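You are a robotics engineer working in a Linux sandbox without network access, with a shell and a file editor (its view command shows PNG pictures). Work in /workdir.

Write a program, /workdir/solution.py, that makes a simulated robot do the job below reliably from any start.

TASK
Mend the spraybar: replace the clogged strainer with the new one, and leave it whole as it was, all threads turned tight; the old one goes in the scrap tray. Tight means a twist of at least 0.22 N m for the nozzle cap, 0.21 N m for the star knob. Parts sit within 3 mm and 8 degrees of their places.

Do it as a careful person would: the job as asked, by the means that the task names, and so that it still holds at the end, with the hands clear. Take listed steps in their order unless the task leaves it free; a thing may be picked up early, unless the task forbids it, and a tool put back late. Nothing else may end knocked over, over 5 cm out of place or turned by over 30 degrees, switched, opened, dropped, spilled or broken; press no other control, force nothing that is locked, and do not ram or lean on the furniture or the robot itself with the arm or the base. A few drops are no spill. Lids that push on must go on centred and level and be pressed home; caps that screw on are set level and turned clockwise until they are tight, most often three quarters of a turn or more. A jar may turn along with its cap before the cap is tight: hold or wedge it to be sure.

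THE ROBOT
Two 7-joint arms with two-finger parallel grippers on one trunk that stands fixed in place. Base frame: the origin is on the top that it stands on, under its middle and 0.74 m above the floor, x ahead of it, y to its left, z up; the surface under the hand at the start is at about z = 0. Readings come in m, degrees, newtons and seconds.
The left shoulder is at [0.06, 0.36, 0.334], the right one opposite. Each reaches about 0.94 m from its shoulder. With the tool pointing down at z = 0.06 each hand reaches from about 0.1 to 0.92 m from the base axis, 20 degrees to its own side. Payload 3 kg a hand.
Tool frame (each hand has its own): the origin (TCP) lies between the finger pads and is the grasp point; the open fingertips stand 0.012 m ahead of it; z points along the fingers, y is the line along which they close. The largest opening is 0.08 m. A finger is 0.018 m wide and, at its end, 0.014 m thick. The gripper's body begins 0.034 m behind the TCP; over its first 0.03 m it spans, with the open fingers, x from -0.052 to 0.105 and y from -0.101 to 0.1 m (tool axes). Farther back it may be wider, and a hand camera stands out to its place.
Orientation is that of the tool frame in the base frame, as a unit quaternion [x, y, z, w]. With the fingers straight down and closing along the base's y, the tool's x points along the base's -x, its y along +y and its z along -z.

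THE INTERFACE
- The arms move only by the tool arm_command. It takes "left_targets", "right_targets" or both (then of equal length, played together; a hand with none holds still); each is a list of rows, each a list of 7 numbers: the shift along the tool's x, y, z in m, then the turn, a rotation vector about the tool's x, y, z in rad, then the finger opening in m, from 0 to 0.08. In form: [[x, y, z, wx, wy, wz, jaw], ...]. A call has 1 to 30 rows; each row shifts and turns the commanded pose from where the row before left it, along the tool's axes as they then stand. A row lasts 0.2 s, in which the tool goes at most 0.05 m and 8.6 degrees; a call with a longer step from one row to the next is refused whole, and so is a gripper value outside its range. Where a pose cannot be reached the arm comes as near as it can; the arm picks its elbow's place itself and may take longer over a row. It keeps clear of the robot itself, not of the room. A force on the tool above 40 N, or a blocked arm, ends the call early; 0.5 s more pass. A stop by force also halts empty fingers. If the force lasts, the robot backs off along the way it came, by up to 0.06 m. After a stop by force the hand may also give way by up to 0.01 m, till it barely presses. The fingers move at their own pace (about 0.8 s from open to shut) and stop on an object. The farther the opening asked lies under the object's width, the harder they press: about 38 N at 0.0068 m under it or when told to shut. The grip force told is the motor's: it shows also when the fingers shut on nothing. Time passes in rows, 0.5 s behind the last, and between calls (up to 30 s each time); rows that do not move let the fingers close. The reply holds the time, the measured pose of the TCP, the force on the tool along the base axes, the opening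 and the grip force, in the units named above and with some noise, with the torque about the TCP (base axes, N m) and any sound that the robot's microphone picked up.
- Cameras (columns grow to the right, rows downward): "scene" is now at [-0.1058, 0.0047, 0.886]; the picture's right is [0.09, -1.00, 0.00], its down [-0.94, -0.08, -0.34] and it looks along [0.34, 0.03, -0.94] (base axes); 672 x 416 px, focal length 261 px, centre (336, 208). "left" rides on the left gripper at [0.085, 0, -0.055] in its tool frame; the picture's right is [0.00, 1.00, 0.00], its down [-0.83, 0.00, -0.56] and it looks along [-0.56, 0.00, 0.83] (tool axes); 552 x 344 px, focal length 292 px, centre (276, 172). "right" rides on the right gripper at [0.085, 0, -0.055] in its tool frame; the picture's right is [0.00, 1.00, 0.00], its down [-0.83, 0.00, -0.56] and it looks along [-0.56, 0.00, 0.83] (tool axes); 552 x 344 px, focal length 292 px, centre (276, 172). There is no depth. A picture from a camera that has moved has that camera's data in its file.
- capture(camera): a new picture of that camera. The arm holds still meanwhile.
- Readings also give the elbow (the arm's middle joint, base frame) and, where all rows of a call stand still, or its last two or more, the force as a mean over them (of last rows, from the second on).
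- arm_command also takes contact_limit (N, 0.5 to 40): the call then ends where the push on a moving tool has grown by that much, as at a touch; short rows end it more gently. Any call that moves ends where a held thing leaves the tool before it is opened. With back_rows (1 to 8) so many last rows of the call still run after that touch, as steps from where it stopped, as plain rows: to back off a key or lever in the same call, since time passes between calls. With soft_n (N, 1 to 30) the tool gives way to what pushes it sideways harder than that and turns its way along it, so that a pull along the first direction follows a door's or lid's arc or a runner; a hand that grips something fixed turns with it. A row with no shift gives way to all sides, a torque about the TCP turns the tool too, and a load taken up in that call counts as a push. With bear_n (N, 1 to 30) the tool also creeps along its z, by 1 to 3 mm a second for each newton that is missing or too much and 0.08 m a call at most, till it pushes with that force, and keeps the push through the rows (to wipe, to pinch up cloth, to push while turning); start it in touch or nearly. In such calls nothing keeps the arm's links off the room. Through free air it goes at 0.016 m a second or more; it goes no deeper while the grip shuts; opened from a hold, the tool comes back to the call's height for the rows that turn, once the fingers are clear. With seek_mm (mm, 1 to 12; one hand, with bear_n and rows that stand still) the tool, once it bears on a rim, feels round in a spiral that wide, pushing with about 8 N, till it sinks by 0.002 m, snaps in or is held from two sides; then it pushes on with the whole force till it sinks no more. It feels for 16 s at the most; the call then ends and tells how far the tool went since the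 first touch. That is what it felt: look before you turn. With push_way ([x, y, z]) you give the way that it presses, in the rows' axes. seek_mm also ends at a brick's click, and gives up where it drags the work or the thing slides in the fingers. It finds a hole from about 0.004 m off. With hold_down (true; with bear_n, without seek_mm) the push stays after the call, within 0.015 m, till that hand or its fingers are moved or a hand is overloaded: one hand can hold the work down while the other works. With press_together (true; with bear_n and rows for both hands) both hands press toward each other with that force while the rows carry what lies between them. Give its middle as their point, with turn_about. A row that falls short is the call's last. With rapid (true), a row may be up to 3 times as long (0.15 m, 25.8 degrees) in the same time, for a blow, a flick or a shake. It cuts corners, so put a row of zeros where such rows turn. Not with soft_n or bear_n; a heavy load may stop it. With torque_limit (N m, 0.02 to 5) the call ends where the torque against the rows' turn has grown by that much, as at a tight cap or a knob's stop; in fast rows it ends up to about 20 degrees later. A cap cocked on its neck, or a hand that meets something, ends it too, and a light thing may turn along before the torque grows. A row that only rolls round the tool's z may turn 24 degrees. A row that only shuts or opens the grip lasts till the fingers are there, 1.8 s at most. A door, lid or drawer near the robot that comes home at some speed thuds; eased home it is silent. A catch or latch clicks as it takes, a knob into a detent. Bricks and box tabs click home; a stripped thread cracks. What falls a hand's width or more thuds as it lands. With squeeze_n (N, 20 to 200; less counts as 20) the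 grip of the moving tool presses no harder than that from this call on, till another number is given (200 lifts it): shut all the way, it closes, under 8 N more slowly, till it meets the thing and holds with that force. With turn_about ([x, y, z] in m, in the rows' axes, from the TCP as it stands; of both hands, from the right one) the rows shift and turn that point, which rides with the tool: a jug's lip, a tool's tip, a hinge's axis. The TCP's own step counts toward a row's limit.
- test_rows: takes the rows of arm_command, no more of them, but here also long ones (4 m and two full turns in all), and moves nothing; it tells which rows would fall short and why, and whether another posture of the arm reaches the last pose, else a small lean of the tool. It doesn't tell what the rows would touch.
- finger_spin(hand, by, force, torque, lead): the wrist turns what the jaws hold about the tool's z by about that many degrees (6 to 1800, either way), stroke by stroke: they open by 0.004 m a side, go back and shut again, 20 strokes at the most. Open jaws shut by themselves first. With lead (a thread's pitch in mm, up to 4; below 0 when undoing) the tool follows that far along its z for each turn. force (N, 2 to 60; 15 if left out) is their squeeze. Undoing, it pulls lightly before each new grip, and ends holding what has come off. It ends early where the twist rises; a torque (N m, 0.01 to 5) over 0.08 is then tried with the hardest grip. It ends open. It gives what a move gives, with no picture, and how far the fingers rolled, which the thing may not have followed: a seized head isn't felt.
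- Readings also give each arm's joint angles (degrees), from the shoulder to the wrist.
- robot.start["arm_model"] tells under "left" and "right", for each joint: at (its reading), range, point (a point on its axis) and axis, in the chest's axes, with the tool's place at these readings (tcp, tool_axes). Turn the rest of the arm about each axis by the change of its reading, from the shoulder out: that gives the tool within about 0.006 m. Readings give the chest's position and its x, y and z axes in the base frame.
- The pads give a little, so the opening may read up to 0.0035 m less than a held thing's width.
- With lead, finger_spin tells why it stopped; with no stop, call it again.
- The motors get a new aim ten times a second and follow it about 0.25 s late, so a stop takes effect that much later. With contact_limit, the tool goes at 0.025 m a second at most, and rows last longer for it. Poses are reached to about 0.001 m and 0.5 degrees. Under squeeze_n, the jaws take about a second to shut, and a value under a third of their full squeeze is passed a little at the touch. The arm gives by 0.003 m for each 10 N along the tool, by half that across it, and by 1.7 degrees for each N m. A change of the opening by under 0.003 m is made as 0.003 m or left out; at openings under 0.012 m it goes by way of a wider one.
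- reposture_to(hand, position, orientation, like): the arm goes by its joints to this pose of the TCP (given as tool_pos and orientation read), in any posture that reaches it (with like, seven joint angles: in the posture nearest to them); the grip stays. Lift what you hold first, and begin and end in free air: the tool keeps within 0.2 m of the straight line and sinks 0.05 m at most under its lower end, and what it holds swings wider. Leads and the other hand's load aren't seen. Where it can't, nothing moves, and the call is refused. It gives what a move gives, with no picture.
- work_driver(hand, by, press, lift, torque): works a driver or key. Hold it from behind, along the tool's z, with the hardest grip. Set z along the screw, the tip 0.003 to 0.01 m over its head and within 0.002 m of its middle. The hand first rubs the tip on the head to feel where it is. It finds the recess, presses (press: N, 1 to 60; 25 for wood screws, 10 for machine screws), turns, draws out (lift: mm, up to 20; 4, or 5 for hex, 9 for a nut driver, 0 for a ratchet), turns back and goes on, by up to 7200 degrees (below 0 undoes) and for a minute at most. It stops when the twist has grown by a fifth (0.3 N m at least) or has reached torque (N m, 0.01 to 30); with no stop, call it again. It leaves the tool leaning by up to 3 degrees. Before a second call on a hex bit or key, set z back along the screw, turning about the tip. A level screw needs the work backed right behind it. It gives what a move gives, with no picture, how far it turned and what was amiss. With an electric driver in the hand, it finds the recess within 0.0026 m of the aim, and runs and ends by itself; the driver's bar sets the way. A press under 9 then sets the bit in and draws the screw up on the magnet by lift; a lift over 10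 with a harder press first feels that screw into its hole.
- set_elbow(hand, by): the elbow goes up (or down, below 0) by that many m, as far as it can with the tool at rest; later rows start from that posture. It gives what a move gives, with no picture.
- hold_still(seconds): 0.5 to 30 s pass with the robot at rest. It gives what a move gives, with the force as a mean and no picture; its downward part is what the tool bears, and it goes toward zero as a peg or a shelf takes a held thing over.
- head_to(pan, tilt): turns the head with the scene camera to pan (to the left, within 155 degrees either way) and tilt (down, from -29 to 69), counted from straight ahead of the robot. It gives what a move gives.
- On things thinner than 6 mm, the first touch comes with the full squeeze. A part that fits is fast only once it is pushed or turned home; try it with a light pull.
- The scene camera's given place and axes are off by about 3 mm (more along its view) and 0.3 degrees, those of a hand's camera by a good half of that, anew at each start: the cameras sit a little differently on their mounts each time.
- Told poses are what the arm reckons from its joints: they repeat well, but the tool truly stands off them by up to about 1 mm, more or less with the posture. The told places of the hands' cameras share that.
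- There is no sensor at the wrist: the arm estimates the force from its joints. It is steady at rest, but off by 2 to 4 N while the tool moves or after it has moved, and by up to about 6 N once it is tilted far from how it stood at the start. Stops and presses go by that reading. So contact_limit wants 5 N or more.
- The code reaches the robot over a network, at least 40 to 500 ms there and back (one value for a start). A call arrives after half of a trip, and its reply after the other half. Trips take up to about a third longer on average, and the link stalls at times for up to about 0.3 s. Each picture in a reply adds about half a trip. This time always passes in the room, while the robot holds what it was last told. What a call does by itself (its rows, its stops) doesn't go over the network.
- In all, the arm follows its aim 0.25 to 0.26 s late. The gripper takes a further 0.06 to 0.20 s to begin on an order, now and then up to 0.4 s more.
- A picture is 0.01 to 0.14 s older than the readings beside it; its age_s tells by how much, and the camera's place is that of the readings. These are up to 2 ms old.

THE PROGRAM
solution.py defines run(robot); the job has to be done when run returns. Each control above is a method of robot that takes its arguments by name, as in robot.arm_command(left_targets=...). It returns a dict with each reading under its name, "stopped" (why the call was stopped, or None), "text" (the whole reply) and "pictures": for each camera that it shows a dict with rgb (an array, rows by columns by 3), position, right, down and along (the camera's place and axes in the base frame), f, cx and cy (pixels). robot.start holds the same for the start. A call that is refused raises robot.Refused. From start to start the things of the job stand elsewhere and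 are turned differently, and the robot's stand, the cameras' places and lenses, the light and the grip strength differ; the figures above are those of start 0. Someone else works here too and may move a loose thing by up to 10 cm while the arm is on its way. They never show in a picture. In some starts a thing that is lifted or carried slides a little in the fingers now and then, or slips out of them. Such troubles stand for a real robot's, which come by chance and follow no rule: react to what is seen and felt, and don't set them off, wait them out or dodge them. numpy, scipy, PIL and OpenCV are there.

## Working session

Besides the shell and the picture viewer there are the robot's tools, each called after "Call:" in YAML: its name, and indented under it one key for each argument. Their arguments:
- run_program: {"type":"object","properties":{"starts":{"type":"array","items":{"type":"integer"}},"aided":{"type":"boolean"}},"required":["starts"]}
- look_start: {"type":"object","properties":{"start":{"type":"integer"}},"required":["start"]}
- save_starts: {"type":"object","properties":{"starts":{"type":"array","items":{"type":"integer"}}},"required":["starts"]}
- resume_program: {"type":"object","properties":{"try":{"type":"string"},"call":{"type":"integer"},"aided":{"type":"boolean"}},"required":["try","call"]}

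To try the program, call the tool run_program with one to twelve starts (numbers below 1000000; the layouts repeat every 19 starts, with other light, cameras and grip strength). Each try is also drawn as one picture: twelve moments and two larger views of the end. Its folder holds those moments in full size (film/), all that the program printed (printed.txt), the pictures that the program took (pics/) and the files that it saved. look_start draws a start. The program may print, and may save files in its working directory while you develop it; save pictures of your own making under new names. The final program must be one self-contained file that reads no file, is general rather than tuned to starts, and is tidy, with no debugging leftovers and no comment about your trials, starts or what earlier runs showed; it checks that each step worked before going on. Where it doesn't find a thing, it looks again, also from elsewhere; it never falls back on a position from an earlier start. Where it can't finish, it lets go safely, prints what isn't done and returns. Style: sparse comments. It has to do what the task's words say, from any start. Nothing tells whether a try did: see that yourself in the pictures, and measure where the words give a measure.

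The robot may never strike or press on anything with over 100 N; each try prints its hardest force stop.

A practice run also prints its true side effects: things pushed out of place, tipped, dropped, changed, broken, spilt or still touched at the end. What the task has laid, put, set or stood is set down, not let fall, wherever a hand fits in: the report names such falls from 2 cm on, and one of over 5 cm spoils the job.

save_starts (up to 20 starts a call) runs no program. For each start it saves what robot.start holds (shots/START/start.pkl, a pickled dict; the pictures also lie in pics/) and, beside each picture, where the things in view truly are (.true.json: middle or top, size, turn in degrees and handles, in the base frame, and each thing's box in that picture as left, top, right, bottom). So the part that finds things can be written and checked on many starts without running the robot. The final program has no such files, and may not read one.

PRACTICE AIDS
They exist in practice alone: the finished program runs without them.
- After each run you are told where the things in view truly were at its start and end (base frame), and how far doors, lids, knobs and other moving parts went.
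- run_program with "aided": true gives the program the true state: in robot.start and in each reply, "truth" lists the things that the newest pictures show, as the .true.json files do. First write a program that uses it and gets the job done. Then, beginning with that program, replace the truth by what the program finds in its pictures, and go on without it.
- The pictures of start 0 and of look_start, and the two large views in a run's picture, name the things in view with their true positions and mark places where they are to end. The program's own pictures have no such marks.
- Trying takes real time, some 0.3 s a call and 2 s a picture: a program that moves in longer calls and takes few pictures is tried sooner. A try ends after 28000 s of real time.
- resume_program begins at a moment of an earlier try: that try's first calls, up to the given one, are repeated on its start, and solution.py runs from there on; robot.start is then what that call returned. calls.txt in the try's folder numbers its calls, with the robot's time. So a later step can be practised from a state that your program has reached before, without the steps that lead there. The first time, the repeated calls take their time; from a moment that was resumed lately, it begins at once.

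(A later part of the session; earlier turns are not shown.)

```bash
cd /workdir/dev; cat room.py grip.py log.py x_drop.py x_res.py; cat /tmp/res.sh /tmp/st.py /tmp/lg.sh /tmp/odd.sh
```

```text
# Points on the gripper's body, its connector, the camera with its strut, and the wrist, in the tool's frame.
ACROSS, BACK = np.linspace(-0.102, 0.102, 22), [-0.049, -0.065, -0.08, -0.095]
HAND = np.vstack([lattice(np.linspace(-0.016, 0.016, 4), ACROSS, [-0.034]),
                  lattice([-0.0235, 0.0235], ACROSS, BACK),
                  lattice([-0.01, 0.01], ACROSS[[0, -1]], BACK),
                  lattice([-0.033, -0.044, -0.054], np.linspace(-0.02, 0.02, 5), BACK),
                  lattice([-0.03, 0.03, 0.04, 0.049], [0.0], [-0.041]),
                  lattice([0.082, 0.093, 0.105], [-0.012, 0, 0.012], [-0.049]),
                  lattice(np.linspace(0.035, 0.112, 7), np.linspace(-0.02, 0.02, 4), [-0.066, -0.09]),
                  lattice([-0.025, 0.025], [-0.09], [-0.11, -0.15]),
                  *(circle(0.048, z, 12) for z in np.linspace(-0.1, -0.292, 7))])
DETOURS = np.array([[0.1, 0, 0], [0, -0.1, 0], [0, 0.1, 0], [-0.1, 0, 0], [0.1, -0.15, 0], [0.1, 0.15, 0], [0.22, 0, 0]])


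def fingers(opening):
    """Points on the fingers, for one opening or for many."""
    one = np.vstack([lattice([-0.009, 0, 0.009], [0.0, 0.014], [0.012, 0.0, -0.012]),
                     lattice([-0.0105, 0.0105], [0.026], [-0.028])])
    one = one + np.multiply.outer(opening, [[0.0, 0.5, 0.0]])
    return np.concatenate([one, one * [1, -1, 1]], -2)


def near(points, prisms, within):
    """For each prism: the points that come that near its footprint, and their level distances from it."""
    x, y, z = np.float32(points.T).copy()
    for prism in prisms:
        axes = prism.axes[:2, :2]
        extent = np.abs(axes) @ prism.half + prism.radius + within
        which = np.flatnonzero(z < prism.top + within)
        for values, middle, half in zip((y, x), prism.middle[1::-1], extent[::-1]):
            which = which[np.abs(values[which] - middle) < half]
        out = np.maximum(np.abs((points[which, :2] - prism.middle[:2]) @ axes) - prism.half, 0)
        yield prism, which, np.maximum(np.hypot(*out.T) - prism.radius, 0)


def distance(points, prisms, beyond=0.1):
    """From each point to the nearest prism, up to `beyond`."""
    flat = points.reshape(-1, 3)
    nearest = np.full(len(flat), beyond)
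    for prism, which, gap in near(flat, prisms, beyond):
        z = flat[which, 2]
        nearest[which] = np.minimum(nearest[which], np.hypot(gap, z - z.clip(prism.bottom, prism.top)))
    return nearest.reshape(points.shape[:-1])


def clearance(p, R, points, prisms):
    """Of points in the tool's frame, at each pose."""
    points = np.broadcast_to(points, (len(p), *points.shape[-2:]))
    chunks = np.array_split(np.arange(len(p)), len(p) // 1000 + 1)
    return np.concatenate([distance(p[k, None] + points[k] @ R[k].transpose(0, 2, 1), prisms, 0.025).min(1) for k in chunks])


class Room:
    """Everything that the arms have to keep clear of."""

    def __init__(self, arms):
        self.things = {'mast': [Prism(np.zeros(3), 0.14, half=(0.058, 0.048)), Prism(np.zeros(3), 1.0, radius=0.033)]}
        self.shoulders = {}
        for arm in arms:
            hub, parked = arm.chain.shoulder, about_z(-arm.chain.side * PARKED_JOINTS[0])
            self.things[arm.name] = [Prism(hub, 0.16, radius=0.101), Prism(hub, 0.4, radius=0.073)]
            self.shoulders[arm] = Prism(hub, 0.41, parked, (0, 0.075), 0.072, bottom=0.255)
        self.parts = []

    def add_bar(self, origin, axes, opened=None):
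        """The bar's frame has x along it, toward the left, and y toward the robot."""
        def prism(x, y, top, half=(0, 0), radius=0.0, bottom=0.0):
            return Prism(origin + axes @ [x, y, 0], top, axes, half, radius, bottom)
        self.things['bar'] = [prism(-0.015, 0, 0.049, (0.228, 0.0127))] + [each for x in STUDS for each in (
            prism(x, 0, 0.05, (0.0125, 0.0345)), prism(x, 0, 0.056, (0, 0.024), 0.007), prism(x, 0, 0.106, radius=0.0065))]
        self.things['necks'] = [prism(x, 0, 0.075, radius=0.0145) for x in NOZZLES]
        self.things['nozzles'] = [prism(x, 0, top, radius=radius) for x in NOZZLES if x != opened
                                  for top, radius in ((0.09, 0.017), (0.102, 0.007))]
        # Behind the bar: stock at the back of the bench, the wall, and the shelf with its brackets.
        self.things['back'] = [prism(0, -1 - front, top, (2, 1), bottom=bottom) for front, bottom, top in (
            (0.36, 0.0, 0.21), (0.52, 0.0, 2.0), (0.32, 0.66, 2.0), (0.42, 0.57, 2.0))]

    def add_leaflet(self, foot, axes):
        steps = np.linspace(0, 1, 12, endpoint=False)
        self.things['leaflet'] = [Prism(foot + axes[:, 1] * (s * LEAFLET_SLOPE[1] - 0.2) / 2, (s + steps[1]) * LEAFLET_SLOPE[2],
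                                        axes, (0.213, (0.2 + s * LEAFLET_SLOPE[1]) / 2)) for s in steps]

    def prisms(self, arm=None, without=()):
        prisms = [prism for name, group in self.things.items() if name not in without for prism in group]
        prisms += [prism for other, prism in self.shoulders.items() if other is not arm]
        return prisms + [prism for part in self.parts if part.foot is not None and part not in without for prism in part.solids()]

    def strain(self, arm, p, R, q=None, margin=5.0):
        """A cost for the arm's posture at each pose, infinite where the arm can't go."""
        chain = arm.chain
        q, good = chain.inverse(p, R, q, margin)
        joints, axes = chain.forward(q)[2:]
        links = np.concatenate([np.linspace(joints[:, 3], joints[:, 5], 8), joints[None, :, 6],
                                [joints[:, 5] + side * axes[:, 5] for side in (-0.015, 0.015)]])
        good &= distance(links, self.prisms(arm, [arm.name]), 0.07).min(0) > 0.062
        good &= links[..., 2].min(0) > 0.08
        slack = np.minimum(q - chain.low, chain.high - q)
        cost = np.maximum(0, 18 - slack).sum(1) / 26 + (np.abs(q[:, 4]) + np.abs(q[:, 2])) / 200
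        return np.where(good, cost, np.inf)

    @staticmethod
    def overpass(p, R, points, prisms, floor):
        """Heights for a track of poses that pass over everything, no higher than need be; or None."""
        ends = clearance(p[[0, -1]], R[[0, -1]], points, prisms) - 0.0005
        need = np.minimum(ends[0] + 0.15 * apart(p, p[0]), ends[1] + 0.15 * apart(p, p[-1])).clip(0.001, 0.016)
        placed = p[:, None] * [1, 1, 0] + points @ R.transpose(0, 2, 1)
        flat = placed.reshape(-1, 3)
        z = floor - placed[..., 2].min(1)
        if floor > 0.03:
            z = np.maximum(z, p[[0, -1], 2].min())
        for prism, which, gap in near(flat, [prism for prism in prisms if not prism.bottom], 0.016):
            which = which[gap < need[which // len(points)]]
            np.maximum.at(z, which // len(points), prism.top + need[which // len(points)] - flat[which, 2])
        z[[0, -1]] = p[[0, -1], 2]
        z = maximum_filter1d(z, 3)
        steps = np.arange(len(z))
        z = (z - 0.025 * np.abs(steps[:, None] - steps)).max(1)
        overhangs = [prism for prism in prisms if prism.bottom]
        clear = distance(placed + z[:, None, None] * UP, overhangs, 0.02).min(1) >= need
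        return z if z.max() < 0.37 and clear.all() else None

    def ways(self, arm, p1, R1, points, prisms, floor):
        """Ways to the pose, direct or by a place where there is room to turn; the low and short ones first."""
        q1, p0 = arm.chain.inverse(p1, R1)[0][0], arm.told[0]
        low = max(p0[2], p1[2], 0.16) + 0.02
        detours = [*((p0 + p1) / 2 + DETOURS), *(p0 + DETOURS[:4]), *(p1 + DETOURS[:4])]
        for vias, ceiling in (([None], low), ([None, *detours], np.inf)):
            tracks = []
            for via in vias:
                p, R, seeds = arm.sweep(p1, R1, q1, via)
                z = self.overpass(p, R, points, prisms, floor)
                if z is not None and z.max() < ceiling:
                    tracks.append((z.max() + len(z) / 2000, np.c_[p[:, :2], z], R, seeds))
            for _, p, R, seeds in sorted(tracks, key=lambda track: track[0]):
                if np.isfinite(self.strain(arm, p, R, seeds, margin=1.0)[1:]).all():
                    yield [*zip(p, R), (p1, R1)]


YAWS = np.arange(0.0, 360.0, 15.0)
PAD = lattice([-0.009, 0.009], [-0.5, 0.5], [-0.009, 0.012])
ROLLS = (0, -12, 12, -24, 24)
LEANS = lattice(np.arange(-45, 61, 0.25), ROLLS)
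LEANING = facing(0, LEANS[:, 0]) @ about_x(LEANS[:, 1])
TIPS_BELOW, HAND_BELOW = (-(LEANING[:, 2] @ points.T).min(1) for points in (fingers(0.02), HAND))


class Hold(NamedTuple):
    """A part's foot and axes in the tool's frame."""
    foot: np.ndarray
    axes: np.ndarray

    @property
    def lean(self):
        return np.degrees(np.arccos(np.clip(-self.axes[2, 2], -1, 1)))


def clamped(part, foot, axes, p, R):
    """The hold once the jaws have centred the part between them."""
    foot, axes = R.T @ (foot - p), R.T @ axes
    height = part.kind.height / 2 if abs(axes[1, 2]) > 0.7 else np.mean(part.kind.band)
    return Hold(foot - (foot + height * axes[:, 2]) * [0, 1, 0], axes)


def grips(part, tight):
    """Poses of the tool for gripping the part, the opening to come with, and a cost for each.

    The tight ones, for cramped places, are also skewed, off centre, shallow or from end to end."""
    kind, axis = part.kind, part.axes[:, 2]
    base = heading(part.axes[:, 0] if part.standing else axis)
    tilts = (0, -8, 8, -15, 15) if part.mounted else (0, -8, 8, -15, 15, -21, 25, -27, 35, 45)
    if kind.length:
        options = lattice([0, 180], [0], [0], np.arange(-0.15, 0.16, 0.03) if tight else [0], [0.008])
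    elif tight:
        options = lattice(np.arange(0, 360, 5), (*tilts, -35, 53, 60), ROLLS, (0, -0.006, 0.006), (0.005, 0.009))
    else:
        options = lattice(YAWS if part.standing else [0, 180], tilts, [0], [0], [0.008 if part.standing else 0.004])
    yaw, tilt, roll, offset, depth = options.T
    R = facing(base + yaw, tilt) @ about_x(roll)
    skew = np.abs(R[:, :, 1] @ axis)
    endwise = (skew > 0.93) & (roll == 0)
    width = np.where(endwise, kind.height, kind.width)
    p = part.foot + np.where(endwise, kind.height / 2, kind.grip - 0.008)[:, None] * axis
    p = p - R[:, :, 2] * depth[:, None] - R[:, :, 0] * offset[:, None]

    pads = PAD * np.stack([np.ones(len(p)), width, np.ones(len(p))], 1)[:, None] @ R.transpose(0, 2, 1)
    if axis[2] > -0.9:
        p += np.outer(np.maximum(0, kind.lowest - ((p - part.foot)[:, None] + pads).dot(axis).min(1)) * ~endwise, axis)
    jaw = width + (0.007 if tight else 0.012) + 0.016 * np.where(endwise, np.sqrt(1 - skew.clip(0, 1) ** 2), skew)
    floor = part.foot[2] - part.rise(part.axes) + 0.002
    p[:, 2] = np.maximum(p[:, 2], floor - (fingers(jaw) @ R[:, 2, :, None]).min((1, 2)))

    cost = 1.6 * np.abs(np.sin(np.radians(tilt))) + np.abs(roll) / 12 + 4 * np.where(endwise, 1, skew)
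    if kind.length:
        return p, R, jaw, cost + 30 * np.abs(offset)
    bite = np.where(endwise, 1.0, bitten(part, p, R))
    good = (endwise | (skew < 0.43)) & (bite > 0.3)
    return p[good], R[good], jaw[good], (cost + 3 * (1 - bite) + 100 * np.abs(offset))[good]


def bitten(part, p, R):
    """The share of the part's band that the worse placed of the two pads covers."""
    axis = part.axes[:, 2]
    across = R[:, :, 1] - np.outer(R[:, :, 1] @ axis, axis)
    band = part.foot + np.outer(np.linspace(*part.kind.band, 12), axis)
    shares = []
    for side in (-0.5, 0.5):
        x, _, z = ((band + (side * part.kind.width * across - p)[:, None]) @ R).transpose(2, 0, 1)
        shares.append(((np.abs(x) < 0.0075) & (np.abs(z - 0.001) < 0.0107)).mean(1))
    return np.minimum(*shares)


def rests(part, hold, level):
    """(Cost, tool axes at no yaw, height of the TCP) for each way to put a part so held down on that level."""
    axes = LEANING @ hold.axes
    slopes = np.degrees(np.arcsin(axes[:, 2, 2].clip(-1, 1)))
    z = level + part.rise(axes) - LEANING[:, 2] @ hold.foot
    gap = np.maximum(0, np.maximum(level + TIPS_BELOW, 0.005 + HAND_BELOW) - z)
    for slope in part.kind.slopes if level <= TRAY_FLOOR else (90,):
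        miss = np.abs(slopes - slope) / part.kind.steady
        cost = 2.6 * miss + (90 - slope) / 6 + 700 * gap + np.abs(LEANS) @ [1 / 50, 1 / 12]
        cost[(miss > 1) | (gap > 0.006)] = np.inf
        k = cost.argmin()
        if np.isfinite(cost[k]):
            yield cost[k], LEANING[k], z[k] + gap[k]


import pickle, sys, time, traceback, os, re
np.set_printoptions(precision=4, suppress=True, linewidth=250)
_LOG = open('log.txt', 'w')
_print = print
def print(*a, **kw):
    _print(*a, **kw)
    if 'file' not in kw: _log('PRINT', *a)
_S = dict(job=None, calls=0, drop=None, keep=True)
_TRUE = {'right knob': 'star knob', 'left knob': 'star knob', 'guard': 'nozzle guard', 'cap': 'nozzle cap', 'tip': 'brass tip',
         'clogged strainer': 'clogged strainer', 'new strainer': 'new strainer', 'tray': 'scrap tray', 'block': 'strainer block'}
def _log(*a):
    print('[%d %4.0f]' % (_S['calls'], max(arm.reply['t'] for arm in _S['job'].arms)), *a, file=_LOG, flush=True)
def _truth(part, middle):
    c = [t for t in _S.get('truth') or [] if t['name'] == _TRUE[part.name] and 'centre' in t]
    return min(c, key=lambda t: np.linalg.norm(t['centre'] - middle), default=None)
def _cmp(part, foot, axes):
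    m = foot + axes[:, 2] * part.kind.height / 2; t = _truth(part, m)
    lean = '%.0f' % np.degrees(np.arccos(np.clip(axes[2, 2], -1, 1)))
    return 'lean ' + lean if t is None else 'err %s lean %s/%s' % (((t['centre'] - m) * 1e3).round(1), lean, t['tilt'])
class _Robot:
    def __init__(self, robot): self._r = robot; self.start = robot.start; self.Refused = robot.Refused
    def __getattr__(self, name):
        def call(**kw):
            job = _S['job']
            if name == 'arm_command' and _S['drop'] is not None and job.held and sys._getframe(2).f_code.co_name == 'go':
                key = job.arm.name + '_targets'; rows = kw[key]
                if len(rows) > 5:
                    k = max(2, int(_S['drop'] * len(rows))); _S['drop'] = None
                    self._r.arm_command(**{key: rows[:k] + [[0.0] * 6 + [job.arm.opening + 0.01]] * 2}); _S['calls'] += 1
                    r = self._r.arm_command(**{key: [[0.0] * 7]}); _S['calls'] += 1
                    _log('DROPPED', job.held.name, np.array(r[job.arm.name + '_tool_pos']))
                    return dict(r, stopped='dropped')
            r = getattr(self._r, name)(**kw); _S['calls'] += 1
            if name == 'capture':
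                arm = job.arms[kw['camera'] == 'left']; _S['truth'] = r.get('truth')
                why = sys._getframe(2).f_code.co_name
                r['state'] = dict(q=arm.q, p=arm.p, R=arm.R, opening=arm.opening, gain=arm.gain, mount=arm.mount, held=job.held and job.held.name, hold=job.hold and tuple(job.hold),
                                  parts={q.name: (q.foot, q.axes, q.mounted, q.seat) for q in job.room.parts}, bar=(job.bar, job.bar_axes))
                pickle.dump(r, open('s%03d_%s.pkl' % (_S['calls'], why), 'wb'))
            elif name == 'test_rows':
                if 'fall short' in r['text']: _log('   ? test', r['text'][r['text'].find('('):][:110])
            else:
                odd = [l[:90] for l in r['text'].split('\n') if not l.startswith(('t:', 'left_', 'right_', 'chest', 'head pan', 'left joints', 'right joints', 'stops so far', 'hardest press', 'strokes'))]
                if name == 'finger_spin': _log('   spin', kw['by'], 'z %.4f -> %.4f' % (job.arm.p[2], r[kw['hand'] + '_tool_pos'][2]), odd)
                elif odd and not (sys._getframe(3).f_code.co_name == 'lower' and 'as much as was asked' in odd[0] and len(odd) == 1):
                    _log('   !', sys._getframe(2).f_code.co_name, sys._getframe(3).f_code.co_name, odd)
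            return r
        return call
def _wrap(name, after):
    inner = getattr(Job, name)
    def outer(self, *a, **kw):
        out = inner(self, *a, **kw); after(self, out, *a, **kw); return out
    outer.__name__ = name
    setattr(Job, name, outer)
def _pose(arm): return '%s %s yaw %.0f tilt %.0f roll %.0f' % (arm.name[0], arm.p.round(3), heading([arm.R[1, 1], -arm.R[0, 1]]), np.degrees(np.arcsin(arm.R[2, 0])), np.degrees(np.arcsin(arm.R[2, 1])))
_wrap('spot', lambda s, out, part, views, within=0: (out or part not in (s.tray, s.block)) and _log('spot', part.name, out, *((part.foot.round(3), _cmp(part, part.foot, part.axes) if len(views) == 1 else '') if out else ())))
_wrap('spot_on_seat', lambda s, out, part, view: _log('on seat', part.name, out, *(('dz %.1f' % ((part.foot[2] - part.seat[2]) * 1e3), _cmp(part, part.foot, part.axes)) if out else ())))
_wrap('look_at_hold', lambda s, out, *a: _log('hold', s.held.name, _pose(s.arm), 'op %.4f dz %.1f' % (s.arm.opening, (s.hold.foot[2] - s.held.kind.grip) * 1e3), _cmp(s.held, *s.held_pose())))
_wrap('calibrate', lambda s, out, knob: _log('calibrated', s.arm.name, s.arm.mount is not None and (s.arm.mount[:3] * 1e3).round(1), knob.seat))
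_wrap('hover', lambda s, out, part, *a: _log('hover', part.name, out and (_pose(s.arm), 'jaw %.3f' % out[2], 'TIGHT' * out[3], 'relay' * (not out[4]))))
_wrap('lower', lambda s, out, part, *a: abs(out) > 0.002 and _log('lowered', part.name, 'short by %.1f' % (out * 1e3)))
_wrap('drag', lambda s, out, part: _log('DRAG', part.name, out))
_wrap('seat', lambda s, out, part: out or _log('SEAT FAILED', part.name))
_wrap('tighten', lambda s, out, part: _log('tight', part.name, out))
def _state(job):
    P = lambda x: None if x is None else tuple(x)
    return dict(parts=[{k: (v.name if k == 'finder' and v else v) for k, v in q.__dict__.items() if k in ('foot', 'axes', 'mounted', 'seat', 'finder')} for q in job.room.parts],
                things={k: [tuple(p) for p in v] for k, v in job.room.things.items()}, bar=job.bar, bar_axes=job.bar_axes, bare=job.bare, arm=job.arm and job.arm.name,
                arms=[(a.gain, a.mount, a.jaw) for a in job.arms], calls=_S['calls'])
def _restore(job, st):
    arm = {a.name: a for a in job.arms}
    for q, d in zip(job.room.parts, st['parts']): q.__dict__.update(d); q.finder = arm.get(d['finder'])
    job.room.things = {k: [Prism(*p) for p in v] for k, v in st['things'].items()}
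    job.bar, job.bar_axes, job.bare, job.arm = st['bar'], st['bar_axes'], st['bare'], arm[st['arm']]
    for a, (a.gain, a.mount, a.jaw) in zip(job.arms, st['arms']): pass
    _S['calls'] = st['calls']
_steps = Job.steps
def _dev_steps(job):
    steps, first = _steps(job), 0
    if RESUME:
        _restore(job, pickle.load(open('/workdir/runs/%s/step%d.st' % RESUME, 'rb'))); first = RESUME[1]
    def do(k, name, f):
        pickle.dump(_state(job), open('step%d.st' % k, 'wb')); _log('== STEP', k, name)
        if DROP and job.rng.random() < DROP.get(k, 0): _S['drop'] = job.rng.uniform(0.15, 0.95)
        f(); _S['drop'] = None
    return PLAN(job, [(name, partial(do, k, name, f)) for k, (name, f) in enumerate(steps)][first:])
Job.steps = _dev_steps
RESUME, DROP, PLAN = None, None, lambda job, steps: steps
_run = run
def run(robot):
    init = Job.__init__
    def keep(self, r):
        _S['job'] = self; init(self, r); self.rng = np.random.default_rng(int(abs(np.sum(r.start['pictures']['scene']['position'])) * 1e6) if 'scene' in r.start['pictures'] else 0)
    Job.__init__ = keep
    t = time.process_time()
    try: _run(_Robot(robot))
    except Exception as e: traceback.print_exc(file=_LOG); print('CRASH', repr(e))
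    _log('cpu %.0f s' % (time.process_time() - t))
DROP = {k: 1.0 for k in range(1, 13)}
def PLAN(job, steps):
    def safe(f):
        try: f()
        except Trouble as e:
            _log('TROUBLE', e)
            if job.held: raise
            _S['bad'] = _S.get('bad', 0) + 1
            if _S['bad'] > 2: raise
    return [(n, partial(safe, f) if 'guard' not in n else f) for n, f in steps]
RESUME=('026_start106',7); PLAN=lambda job, steps: steps[:1]

# res.sh RUN STEP NSTEPS [extra python]
echo "RESUME=('$1',$2); PLAN=lambda job, steps: steps[:$3]
$4" > /workdir/dev/x_res.py; sh /workdir/dev/build.sh x_res.py; grep -a "== STEP $2 " /workdir/runs/$1/log.txt
import sys; sys.path.insert(0,'/workdir/dev')
from fake import *
def restore(run,k,layout_start):
    r=Fake(layout_start); j=Dry(r); r.job=j; j.robot=r; j.verbose=2; j.n=layout_start
    st=pickle.load(open(f'/workdir/runs/{run}/step{k}.st','rb')); arm={a.name:a for a in j.arms}
    for q,d in zip(j.room.parts,st['parts']): q.__dict__.update(d); q.finder=arm.get(d['finder'])
    j.room.things={k:[Prism(*p) for p in v] for k,v in st['things'].items()}
    j.bar,j.bar_axes,j.bare,j.arm=st['bar'],st['bar_axes'],st['bare'],arm[st['arm']]
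    for a in j.arms: a.mount=np.zeros(6); a.posture(READY_JOINTS if a is j.arm else PARKED_JOINTS)
    return j
def at_shot(j,f):
    r=pickle.load(open(f,'rb')); s=r['state']; name=list(r['pictures'])[0]; a=j.arms[name=='left']; j.arm=a
    for q in j.room.parts: q.foot,q.axes,q.mounted,q.seat=s['parts'][q.name]
    j.robot.put(name,s['p'],s['R'],s.get('q',a.chain.inverse(s['p'],s['R'])[0][0])); j.robot.state[name+'_opening']=j.robot.width=s['opening']; a.note(dict(j.robot.state)); a.told=a.p,a.R
    j.held=next((q for q in j.room.parts if q.name==s['held']),None); j.hold=s['hold'] and Hold(*s['hold']); a.jaw=0 if j.held else a.opening
    return r
# compact log: lg.sh run [grep -v pattern]
grep -v "spin \|calibrated\|? test\|on seat .* True\|PRINT the" runs/$1/log.txt | sed 's/  */ /g; s/\[ /[/g; s/ \]/]/g' | awk '{k=$3" "$4" "$5" "$NF; if ($0 ~ /spot .* False$/) {n++; next} if (n) {print "   (" n " x spot False)"; n=0} print}' | cut -c1-${2:-150}
for r in "$@"; do echo "=== $r"; grep -a "!\|False\|None\|PRINT\|FAILED\|TIGHT\|relay\|lowered\|TROUBLE\|DROPPED\|Error" runs/$r/log.txt | grep -v "spot new strainer False\|short by -\?[0-4]\.[0-9]$" | sed 's/  */ /g; s/\[ /[/g; s/ \]/]/g; s/the commanded pose.*//' | uniq -f2 -c | sed 's/^ *1 //' | cut -c1-170; done
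```

```bash
cd /workdir/dev; sed -n 1,360p job.py
```

```text
BENCH = lattice(np.arange(6, 66), np.arange(-72, 73), [0]).reshape(60, -1, 3) * 0.01
SURVEY = {'right': (((0.47, -0.38), 10), ((0.30, -0.03), 25)), 'left': (((0.45, 0.45), 12), ((0.29, 0.22), 27))}
TWIST = 0.4


class Lost(Trouble):
    """The part is not in the hand, or not where it was thought to be."""


def looking_at(point, away, R):
    """Where the TCP is when the hand's camera has the point in the middle of its picture."""
    return point - R @ (CAMERA_AT + away * CAMERA_ALONG)


def tightness(gap, least):
    return np.where(gap < least, np.inf, 3 * np.maximum(0, 1 - gap / 0.02) ** 2)


class Job:
    def __init__(self, robot):
        self.arms = [Arm(robot, 'right'), Arm(robot, 'left')]
        self.room = Room(self.arms)
        self.arm = self.held = self.hold = self.bar = self.bar_axes = None
        self.bare, self.decoys = np.zeros(BENCH.shape[:2], bool), []
        self.knobs = [Part('right knob', KNOB), Part('left knob', KNOB)]
        self.guard, self.cap, self.tip = Part('guard', GUARD), Part('cap', CAP), Part('tip', TIP)
        self.old, self.new = Part('clogged strainer', CLOGGED), Part('new strainer', STRAINER)
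        self.tray, self.block = Part('tray', TRAY), Part('block', BLOCK)
        self.room.parts = [*self.knobs, self.guard, self.cap, self.tip, self.old, self.new, self.tray, self.block]

    # Moving about

    def use(self, arm):
        if arm is not self.arm:
            if self.arm:
                self.home()
                self.arm.posture(PARKED_JOINTS)
            self.arm = arm
            arm.posture(READY_JOINTS)

    def home(self):
        if not self.go(*(v[0] for v in self.arm.chain.forward(READY_JOINTS)[:2])):
            self.arm.move(np.maximum(self.arm.p, [-1, -1, 0.3]), contact_limit=15)
        self.arm.posture(READY_JOINTS)

    def way(self, p, R, lift=0.0):
        """Poses that lead to `lift` above (p, R), from where the arm can go on down; or None."""
        arm = self.arm
        points = [HAND, fingers(arm.opening if self.held else arm.jaw)]
        if self.held:
            points.append(self.hold.foot + self.held.skin @ self.hold.axes.T)
        ways = self.room.ways(arm, p + lift * UP, R, np.vstack(points), self.room.prisms(arm, [self.held]),
                              0.018 if self.held else 0.04)
        return next((poses for poses in islice(ways, 3) if arm.can_follow(poses + [(p, R)])), None)

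    def go(self, p, R, lift=0.0, jaw=None):
        """Travels to `lift` above the pose; tells whether it got there."""
        arm = self.arm
        if jaw is not None and not self.held:
            arm.jaw = min(0.08, float(jaw))
        for _ in range(2):
            poses = self.way(p, R, lift)
            if poses is None:
                return False
            arrived = arm.follow(poses)
            self.feel_hold()
            if arrived:
                return True
            arm.move(np.maximum(arm.p, [-1, -1, 0.2]), contact_limit=15)
            arm.posture(arm.chain.inverse(arm.p, arm.R)[0][0])
        return False

    def go_best(self, p, R, costs, lift=0.0, jaws=0.08):
        """Travels to the cheapest of the poses that an arm gets to; gives its index, or None."""
        for arm in sorted(costs, key=lambda arm: costs[arm].min(initial=np.inf)):
            cost = costs[arm].copy()
            for _ in range(min(14, np.isfinite(cost).sum())):
                k = cost.argmin()
                self.use(arm)
                if self.go(p[k], R[k], lift, np.broadcast_to(jaws, len(p))[k]):
                    return k
                cost += 0.7 * (swing(R, R[k]) < 12)
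                cost[k] = np.inf
        return None

    def rate(self, arm, p, R, points, without=(), least=0.003):
        """A cost for each pose, infinite where the hand doesn't fit or reach."""
        cost = tightness(clearance(p, R, points, self.room.prisms(arm, without)), least)
        cost[p[:, 2] + (R[:, 2] @ HAND.T).min(1) < 0.004] = np.inf
        for at in (p, np.maximum(p, [-1, -1, 0.15])):
            fits = np.isfinite(cost)
            if fits.any():
                cost[fits] += self.room.strain(arm, at[fits], R[fits]) / 2
        return cost + 0.6 * (arm is not self.arm)

    # Looking

    def survey(self):
        for arm in self.arms:
            hub, z = arm.chain.shoulder, np.clip(arm.p[2], 0.30, 0.35)
            out = unit((arm.p - hub) * [1, 1, 0])
            arm.follow([(np.r_[(arm.p - 0.03 * out)[:2], z], arm.R), (np.r_[(hub + 0.37 * out)[:2], 0.34], arm.R)], jaw=0.08)
        self.arms[1].posture(PARKED_JOINTS)
        views = []
        for shift in ((0, 0), (-0.03, 0.1), (-0.03, -0.1)):
            for arm in self.arms:
                if self.arm:
                    self.arm.posture(PARKED_JOINTS)
                self.arm = arm
                arm.posture(READY_JOINTS)
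                for place, tilt in SURVEY[arm.name]:
                    arm.move(looking_at(np.r_[np.add(place, shift), 0], 0.54, facing(0, tilt)), facing(0, tilt))
                    views.append(arm.look())
                arm.posture(READY_JOINTS)
            count, middle, yaw = max(map(find_bar, views), key=lambda found: found[0])
            if count > 3.3:
                break
        else:
            raise Trouble('the spraybar was not found')
        self.set_bar(middle, about_z(yaw))
        for knob, x in zip(self.knobs, STUDS):
            knob.assign(middle + x * self.bar_axes[:, 0], self.bar_axes)
        leaflet = find_leaflet(views, middle, self.bar_axes)
        if leaflet:
            self.room.add_leaflet(*leaflet)
        for part in (self.tray, self.block, self.new):
            self.spot(part, views)
        for view in views:
            pixels = view.project(BENCH)
            self.bare |= view.inside(pixels) & (pixels[..., 1] < 245) & (view.lookup(view.saturation, pixels) < 0.15)

    def set_bar(self, middle, axes):
        self.bar, self.bar_axes = middle, axes
        self.room.add_bar(middle, axes)
        self.guard.assign(middle, axes)

    def lookalikes(self, part):
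        """Solids that may show patches of the part's colour."""
        alike = part.kind.colour in ('gold', 'brown')
        prisms = self.room.prisms(without=[part, self.held] if alike else [*self.room.parts, 'bar', 'necks', 'nozzles'])
        ends = [Prism(self.bar + side * (BENCH_HALF + 2) * self.bar_axes[:, 0], 0.04, self.bar_axes, (2, 4)) for side in (-1, 1)]
        return [prism for prism in prisms if not prism.bottom] + ends + self.decoys

    def spot(self, part, views, within=np.inf):
        """Notes where the part rests, if one of the pictures shows it."""
        if part.kind is GUARD:
            match, foot, axes = max((find_guard(view, part.foot, part.axes, min(within, 0.2)) for view in views),
                                    key=lambda found: found[0])
            found = match > 0.3
        else:
            supports = [] if part.kind.length else [
                other.prism()._replace(top=TRAY_FLOOR) if other is self.tray else other.prism()
                for other in (self.guard, self.tray, self.block) if other.foot is not None]
            misfit, foot, axes = min((find_resting(view, part, within, self.lookalikes(part), supports) for view in views),
                                     key=lambda found: found[0])
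            found = misfit < 1.2
            if found and min(axes[2, 2], part.axes[2, 2]) > 0.95 and not part.kind.length:
                axes = about_z(heading(part.axes[:, 0]))
        if found:
            part.foot, part.axes, part.mounted = foot, axes, False
        return found

    def spot_on_seat(self, part, view):
        """Notes how high the part sits on its seat, if the picture shows it there."""
        kind = part.kind
        above = kind.thread or 0.006
        match, foot, _ = refine(view, kind, part.seat + above / 2 * UP, self.bar_axes, self.bar_axes,
                                [0.002, 0.002, above / 2 + 0.005, 0])
        if match > 0.45:
            part.foot, part.mounted = np.r_[part.seat[:2], foot[2]], True
            if part.axes[2, 2] < 0.99 or kind is GUARD:
                part.axes = self.bar_axes
        return match > 0.45

    def view_of(self, point, away, yaws=YAWS, tilts=(0, 15, 30)):
        """A picture of the point from the handiest direction, or None if there is none."""
        turns = lattice(yaws, tilts)
        R = facing(turns[:, 0], turns[:, 1])
        p = looking_at(point, away, R)
        sight = point + np.linspace(0.035 / away, 1, 40)[:, None, None] * (p + R @ CAMERA_AT - point)
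        hidden = distance(sight, self.room.prisms(without=[part for part in self.room.parts if not part.mounted])).min(0) < 0.008
        base = np.where(p[:, 2] > 0.36, np.inf, 2.0 * hidden + 0.5 * (p[:, 2] > 0.3))
        costs = {arm: base + self.rate(arm, p, R, np.vstack([HAND, fingers(0.08)]), least=0.012)
                 + (swing(R, arm.R) / 350 if arm is self.arm else 0.9) for arm in ([self.arm] if self.held else self.arms)}
        return None if self.go_best(p, R, costs) is None else self.arm.look()

    def search(self, part):
        """Looks for a part, from close by its last place first and then farther afield."""
        last = self.bar + 0.2 * self.bar_axes[:, 0] if part.foot is None else part.foot * [1, 1, 0]
        looks = [(last, 0.3, YAWS)] + [(last, 0.33, YAWS[k:k + 4]) for k in range(0, 24, 4)]
        looks += [(self.bar + self.bar_axes @ [x, y, 0], 0.45, YAWS) for y in (0.08, -0.12) for x in (0.3, 0.0, -0.3)]
        by_seat = part.seat is not None and apart(last, part.seat) < 0.03
        for count, (point, away, yaws) in enumerate(looks):
            if by_seat and count in (0, 3):
                view = self.view_of(part.seat + part.kind.height * UP, 0.17, YAWS[count * 4:count * 4 + 12] if count else YAWS)
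                if view and self.spot_on_seat(part, view):
                    return
            view = self.view_of(point, away, yaws)
            if view and self.spot(part, [view], 0.15 if count < 3 and part.foot is not None else np.inf):
                for thing in (self.tray, self.block):
                    self.spot(thing, [view], 0.15)
                return
        raise Trouble(f'the {part.name} was not found')

    def calibrate(self, knob):
        """Finds how the hand's camera sits from pictures of a knob from several sides."""
        arm, top, working = self.arm, knob.foot + KNOB.height * UP, self.arm.told[1]
        views, pixels = [], []
        for offsets in ([0], [-105, -85, -65], [105, 85, 65], [0]):
            R = about_z(offsets) @ working
            p = np.tile(top + (0.024 if views else 0.06) * UP, (len(R), 1))
            cost = self.rate(arm, p, R, HAND, least=0.01) + np.arange(len(R))
            if self.go_best(p, R, {arm: cost}) is not None:
                view = arm.look()
                foot, misfit = find_level(view, knob, top - KNOB.height * UP, 0.02)
                if misfit < 2.0:
                    top = foot + KNOB.height * UP
                    views.append(view)
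                    pixels.append(view.project(top))
        if len(views) < 3:
            return

        def misses(x):
            for view in views:
                view.remount(x[:6])
            seen = [view.project([x[6], x[7], top[2]]) - pixel for view, pixel in zip(views, pixels)]
            return np.r_[np.concatenate(seen) / 0.7, x[:3] / 0.002, x[3:6] / 0.003]
        x = least_squares(misses, np.r_[np.zeros(6), top[:2]], x_scale=0.001, loss='soft_l1').x
        arm.mount = x[:6]
        knob.assign(x[6:], knob.axes)

    # Taking hold

    def placings(self, arm, part, hold, places, yaws):
        """Poses of the tool, and their costs, that put a part so held down at the places; each way of resting in turn."""
        ways = list(rests(part, hold, places[0, 2])) or [(np.inf, facing(0), places[0, 2] + part.kind.grip)]
        cost, lean, z = (np.repeat(column, len(places), 0) for column in zip(*ways))
        R = about_z(np.tile(yaws, len(ways))) @ lean
        p = (np.tile(places, (len(ways), 1)) - R @ hold.foot) * [1, 1, 0] + np.outer(z, UP)
        if part.kind is GUARD and places[0, 2] > 0:
            cost += 4.0 * (R @ hold.axes[:, 0] @ self.bar_axes[:, 0] < 0)
        return p, R, cost + self.rate(arm, p, R, HAND, [part])

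    def goals(self, part, goal):
        """Places, and yaws of the tool there."""
        if goal == 'tray':
            options = lattice([-0.025, 0, 0.025], [-0.015, 0, 0.015], YAWS[::2])
            return self.tray.foot + (options * [1, 1, 0]) @ self.tray.axes.T + TRAY_FLOOR * UP, options[:, 2]
        yaws = heading(self.bar_axes[:, 0]) + (np.array([0.0, 180.0]) if part.kind is GUARD else YAWS)
        return np.tile(part.seat + part.kind.thread * UP, (len(yaws), 1)), yaws

    def onward(self, arm, part, p, R, cost, goal):
        """Adds to the costs of the best grips what it takes to reach the goal with them; the others get infinite."""
        total, known = np.full(len(cost), np.inf), {}
        for k in np.argsort(cost)[:np.isfinite(cost).sum()]:
            hold = clamped(part, part.foot, part.axes, p[k], R[k])
            key = tuple(hold.axes[:, 0 if part.kind is GUARD else 2].round(2))
            if key not in known and cost[k] < total.min() + 1:
                if goal is None:
                    known[key] = min((rest[0] for rest in rests(part, hold, 0.0)), default=np.inf)
                elif goal == 'tray' or hold.lean < part.kind.slant:
                    known[key] = self.placings(arm, part, hold, *self.goals(part, goal))[2].min()
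            total[k] = cost[k] + known.get(key, np.inf)
        return total + 1.5 * (goal == 'seat' and arm is not part.finder)

    def fitting_grips(self, part, tight, failed=()):
        """Poses and openings of the grips that the fingers have room for, and their costs for each arm."""
        p, R, jaw, cost = grips(part, tight)
        cost = cost + sum(2.0 * (swing(R, bad) < 10) for bad in failed)
        prisms, least = self.room.prisms(without=[part]), 0.001 if tight else 0.004
        if not part.mounted:
            cost += tightness(clearance(p, R, fingers(jaw), prisms), least)
        fits = np.flatnonzero(np.isfinite(cost))
        if len(fits) > 600:
            fits = fits[np.argsort(cost[fits] + tightness(clearance(p[fits], R[fits], HAND, prisms), least))[:1500]]
        p, R = p[fits], R[fits]
        return p, R, jaw[fits], {arm: cost[fits] + self.rate(arm, p, R, HAND, [part], least) for arm in self.arms if len(fits)}

    def hover(self, part, goal, failed):
        """Goes over the part; gives the pose and opening for a grip, whether it is tight, and whether it will do for the goal."""
        for tight in (False, True):
            p, R, jaw, costs = self.fitting_grips(part, tight, failed)
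            for aim in dict.fromkeys([None if tight and goal == 'seat' else goal, None]):
                options = {arm: self.onward(arm, part, p, R, cost, aim) for arm, cost in costs.items()}
                k = self.go_best(p, R, options, HOVER, jaw + 0.018 * (not tight))
                if k is not None:
                    return p[k], R[k], jaw[k], tight, aim == goal
        return None

    def prospect(self, part, p, R, goal):
        """What it would cost to take the held part up again for its goal, once it is put down from that pose."""
        part.foot, part.axes = p + R @ self.hold.foot, R @ self.hold.axes
        p, R, _, costs = self.fitting_grips(part, False)
        return min([60.0] + [self.onward(arm, part, p, R, cost, aim).min() + 6 * (aim is None)
                             for arm, cost in costs.items() for aim in (goal, None)])

    def take(self, part, goal, wanted):
        """Grips a part and lifts it clear; tells whether this grip will do for the goal."""
        if part.mounted and part.kind.thread:
            self.unscrew(part)
            return goal is None
        failed, searched = [], False
        for _ in range(14):
            if part.foot is None:
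                self.search(part)
            grip = self.hover(part, goal, failed)
            if grip is None:
                self.make_room(part, wanted)
                continue
            (p, R, jaw, tight, direct), arm, foot, axes = grip, self.arm, part.foot, part.axes
            seen = part.mounted or self.spot(part, [arm.look()], 0.012 if part.kind is GUARD else 0.15)
            if not (seen or searched):
                self.search(part)
                searched = True
            elif np.linalg.norm(part.foot - foot) < 0.004 and swing(part.axes, axes) < 9:
                change = about_z(heading((part.axes @ axes.T)[:, 0]))
                if self.grip(part, part.foot + change @ (p - foot), change @ R, jaw):
                    if tight or not part.standing:
                        self.look_at_hold((0.003, 0.0015, 0.005, 12))
                    return direct
                failed.append(R)
                searched = False
                if not seen and len(failed) > 1:
                    self.decoys.append(part.prism())
                if part.mounted or not seen:
                    self.search(part)
        raise Trouble(f'could not grip the {part.name}')

    def grip(self, part, p, R, jaw):
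        """Goes down and shuts the fingers; tells whether they hold the part."""
        arm = self.arm
        arm.move(p + HOVER / 2 * arm.back, R, jaw=jaw)
        if arm.move(p, step=0.004, contact_limit=12):
            arm.settle(p, R)
            arm.move(p, jaw=0.0, squeeze_n=40 if part.kind is GUARD else 25)
            if arm.opening > 0.75 * (part.kind.width if part.standing else min(part.kind.width, part.kind.height)):
                self.grasped(part, clamped(part, part.foot, part.axes, arm.p, arm.R))
                return True
            arm.move(p, jaw=jaw)
        arm.withdraw()
        return False

    def make_room(self, part, wanted):
        """Moves a part that has been put down close by out of the way, or else the part itself."""
        others = [other for other in (*self.knobs, self.guard, self.cap, self.tip, self.new)
                  if other is not part and other.foot is not None and not other.mounted]
        gaps = [distance(part.middle * [1, 1, 0], [other.prism()]) for other in others]
        if not wanted and min(gaps, default=1) < 0.05:
            self.bring(others[np.argmin(gaps)], None, wanted=part)
        elif part.mounted or not self.drag(part):
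            raise Trouble(f'no hand fits at the {part.name}')

    def drag(self, part):
        """Draws a part into the open with the shut fingertips on its top; tells whether a hand got there."""
        moves = circle(0.05, 0.0, 16)
        gaps = distance(np.linspace(part.middle, part.middle + moves, 11)[1:], self.room.prisms(without=[part]))
        merit = gaps[-1] + 5 * gaps.min(0).clip(0, part.kind.radius + 0.002)
        yaw, tilt, x, y = lattice(YAWS, (0, -12, 12, -24, 24, 40), (-0.005, 0, 0.005), (-0.012, -0.006, 0, 0.006, 0.012)).T
```

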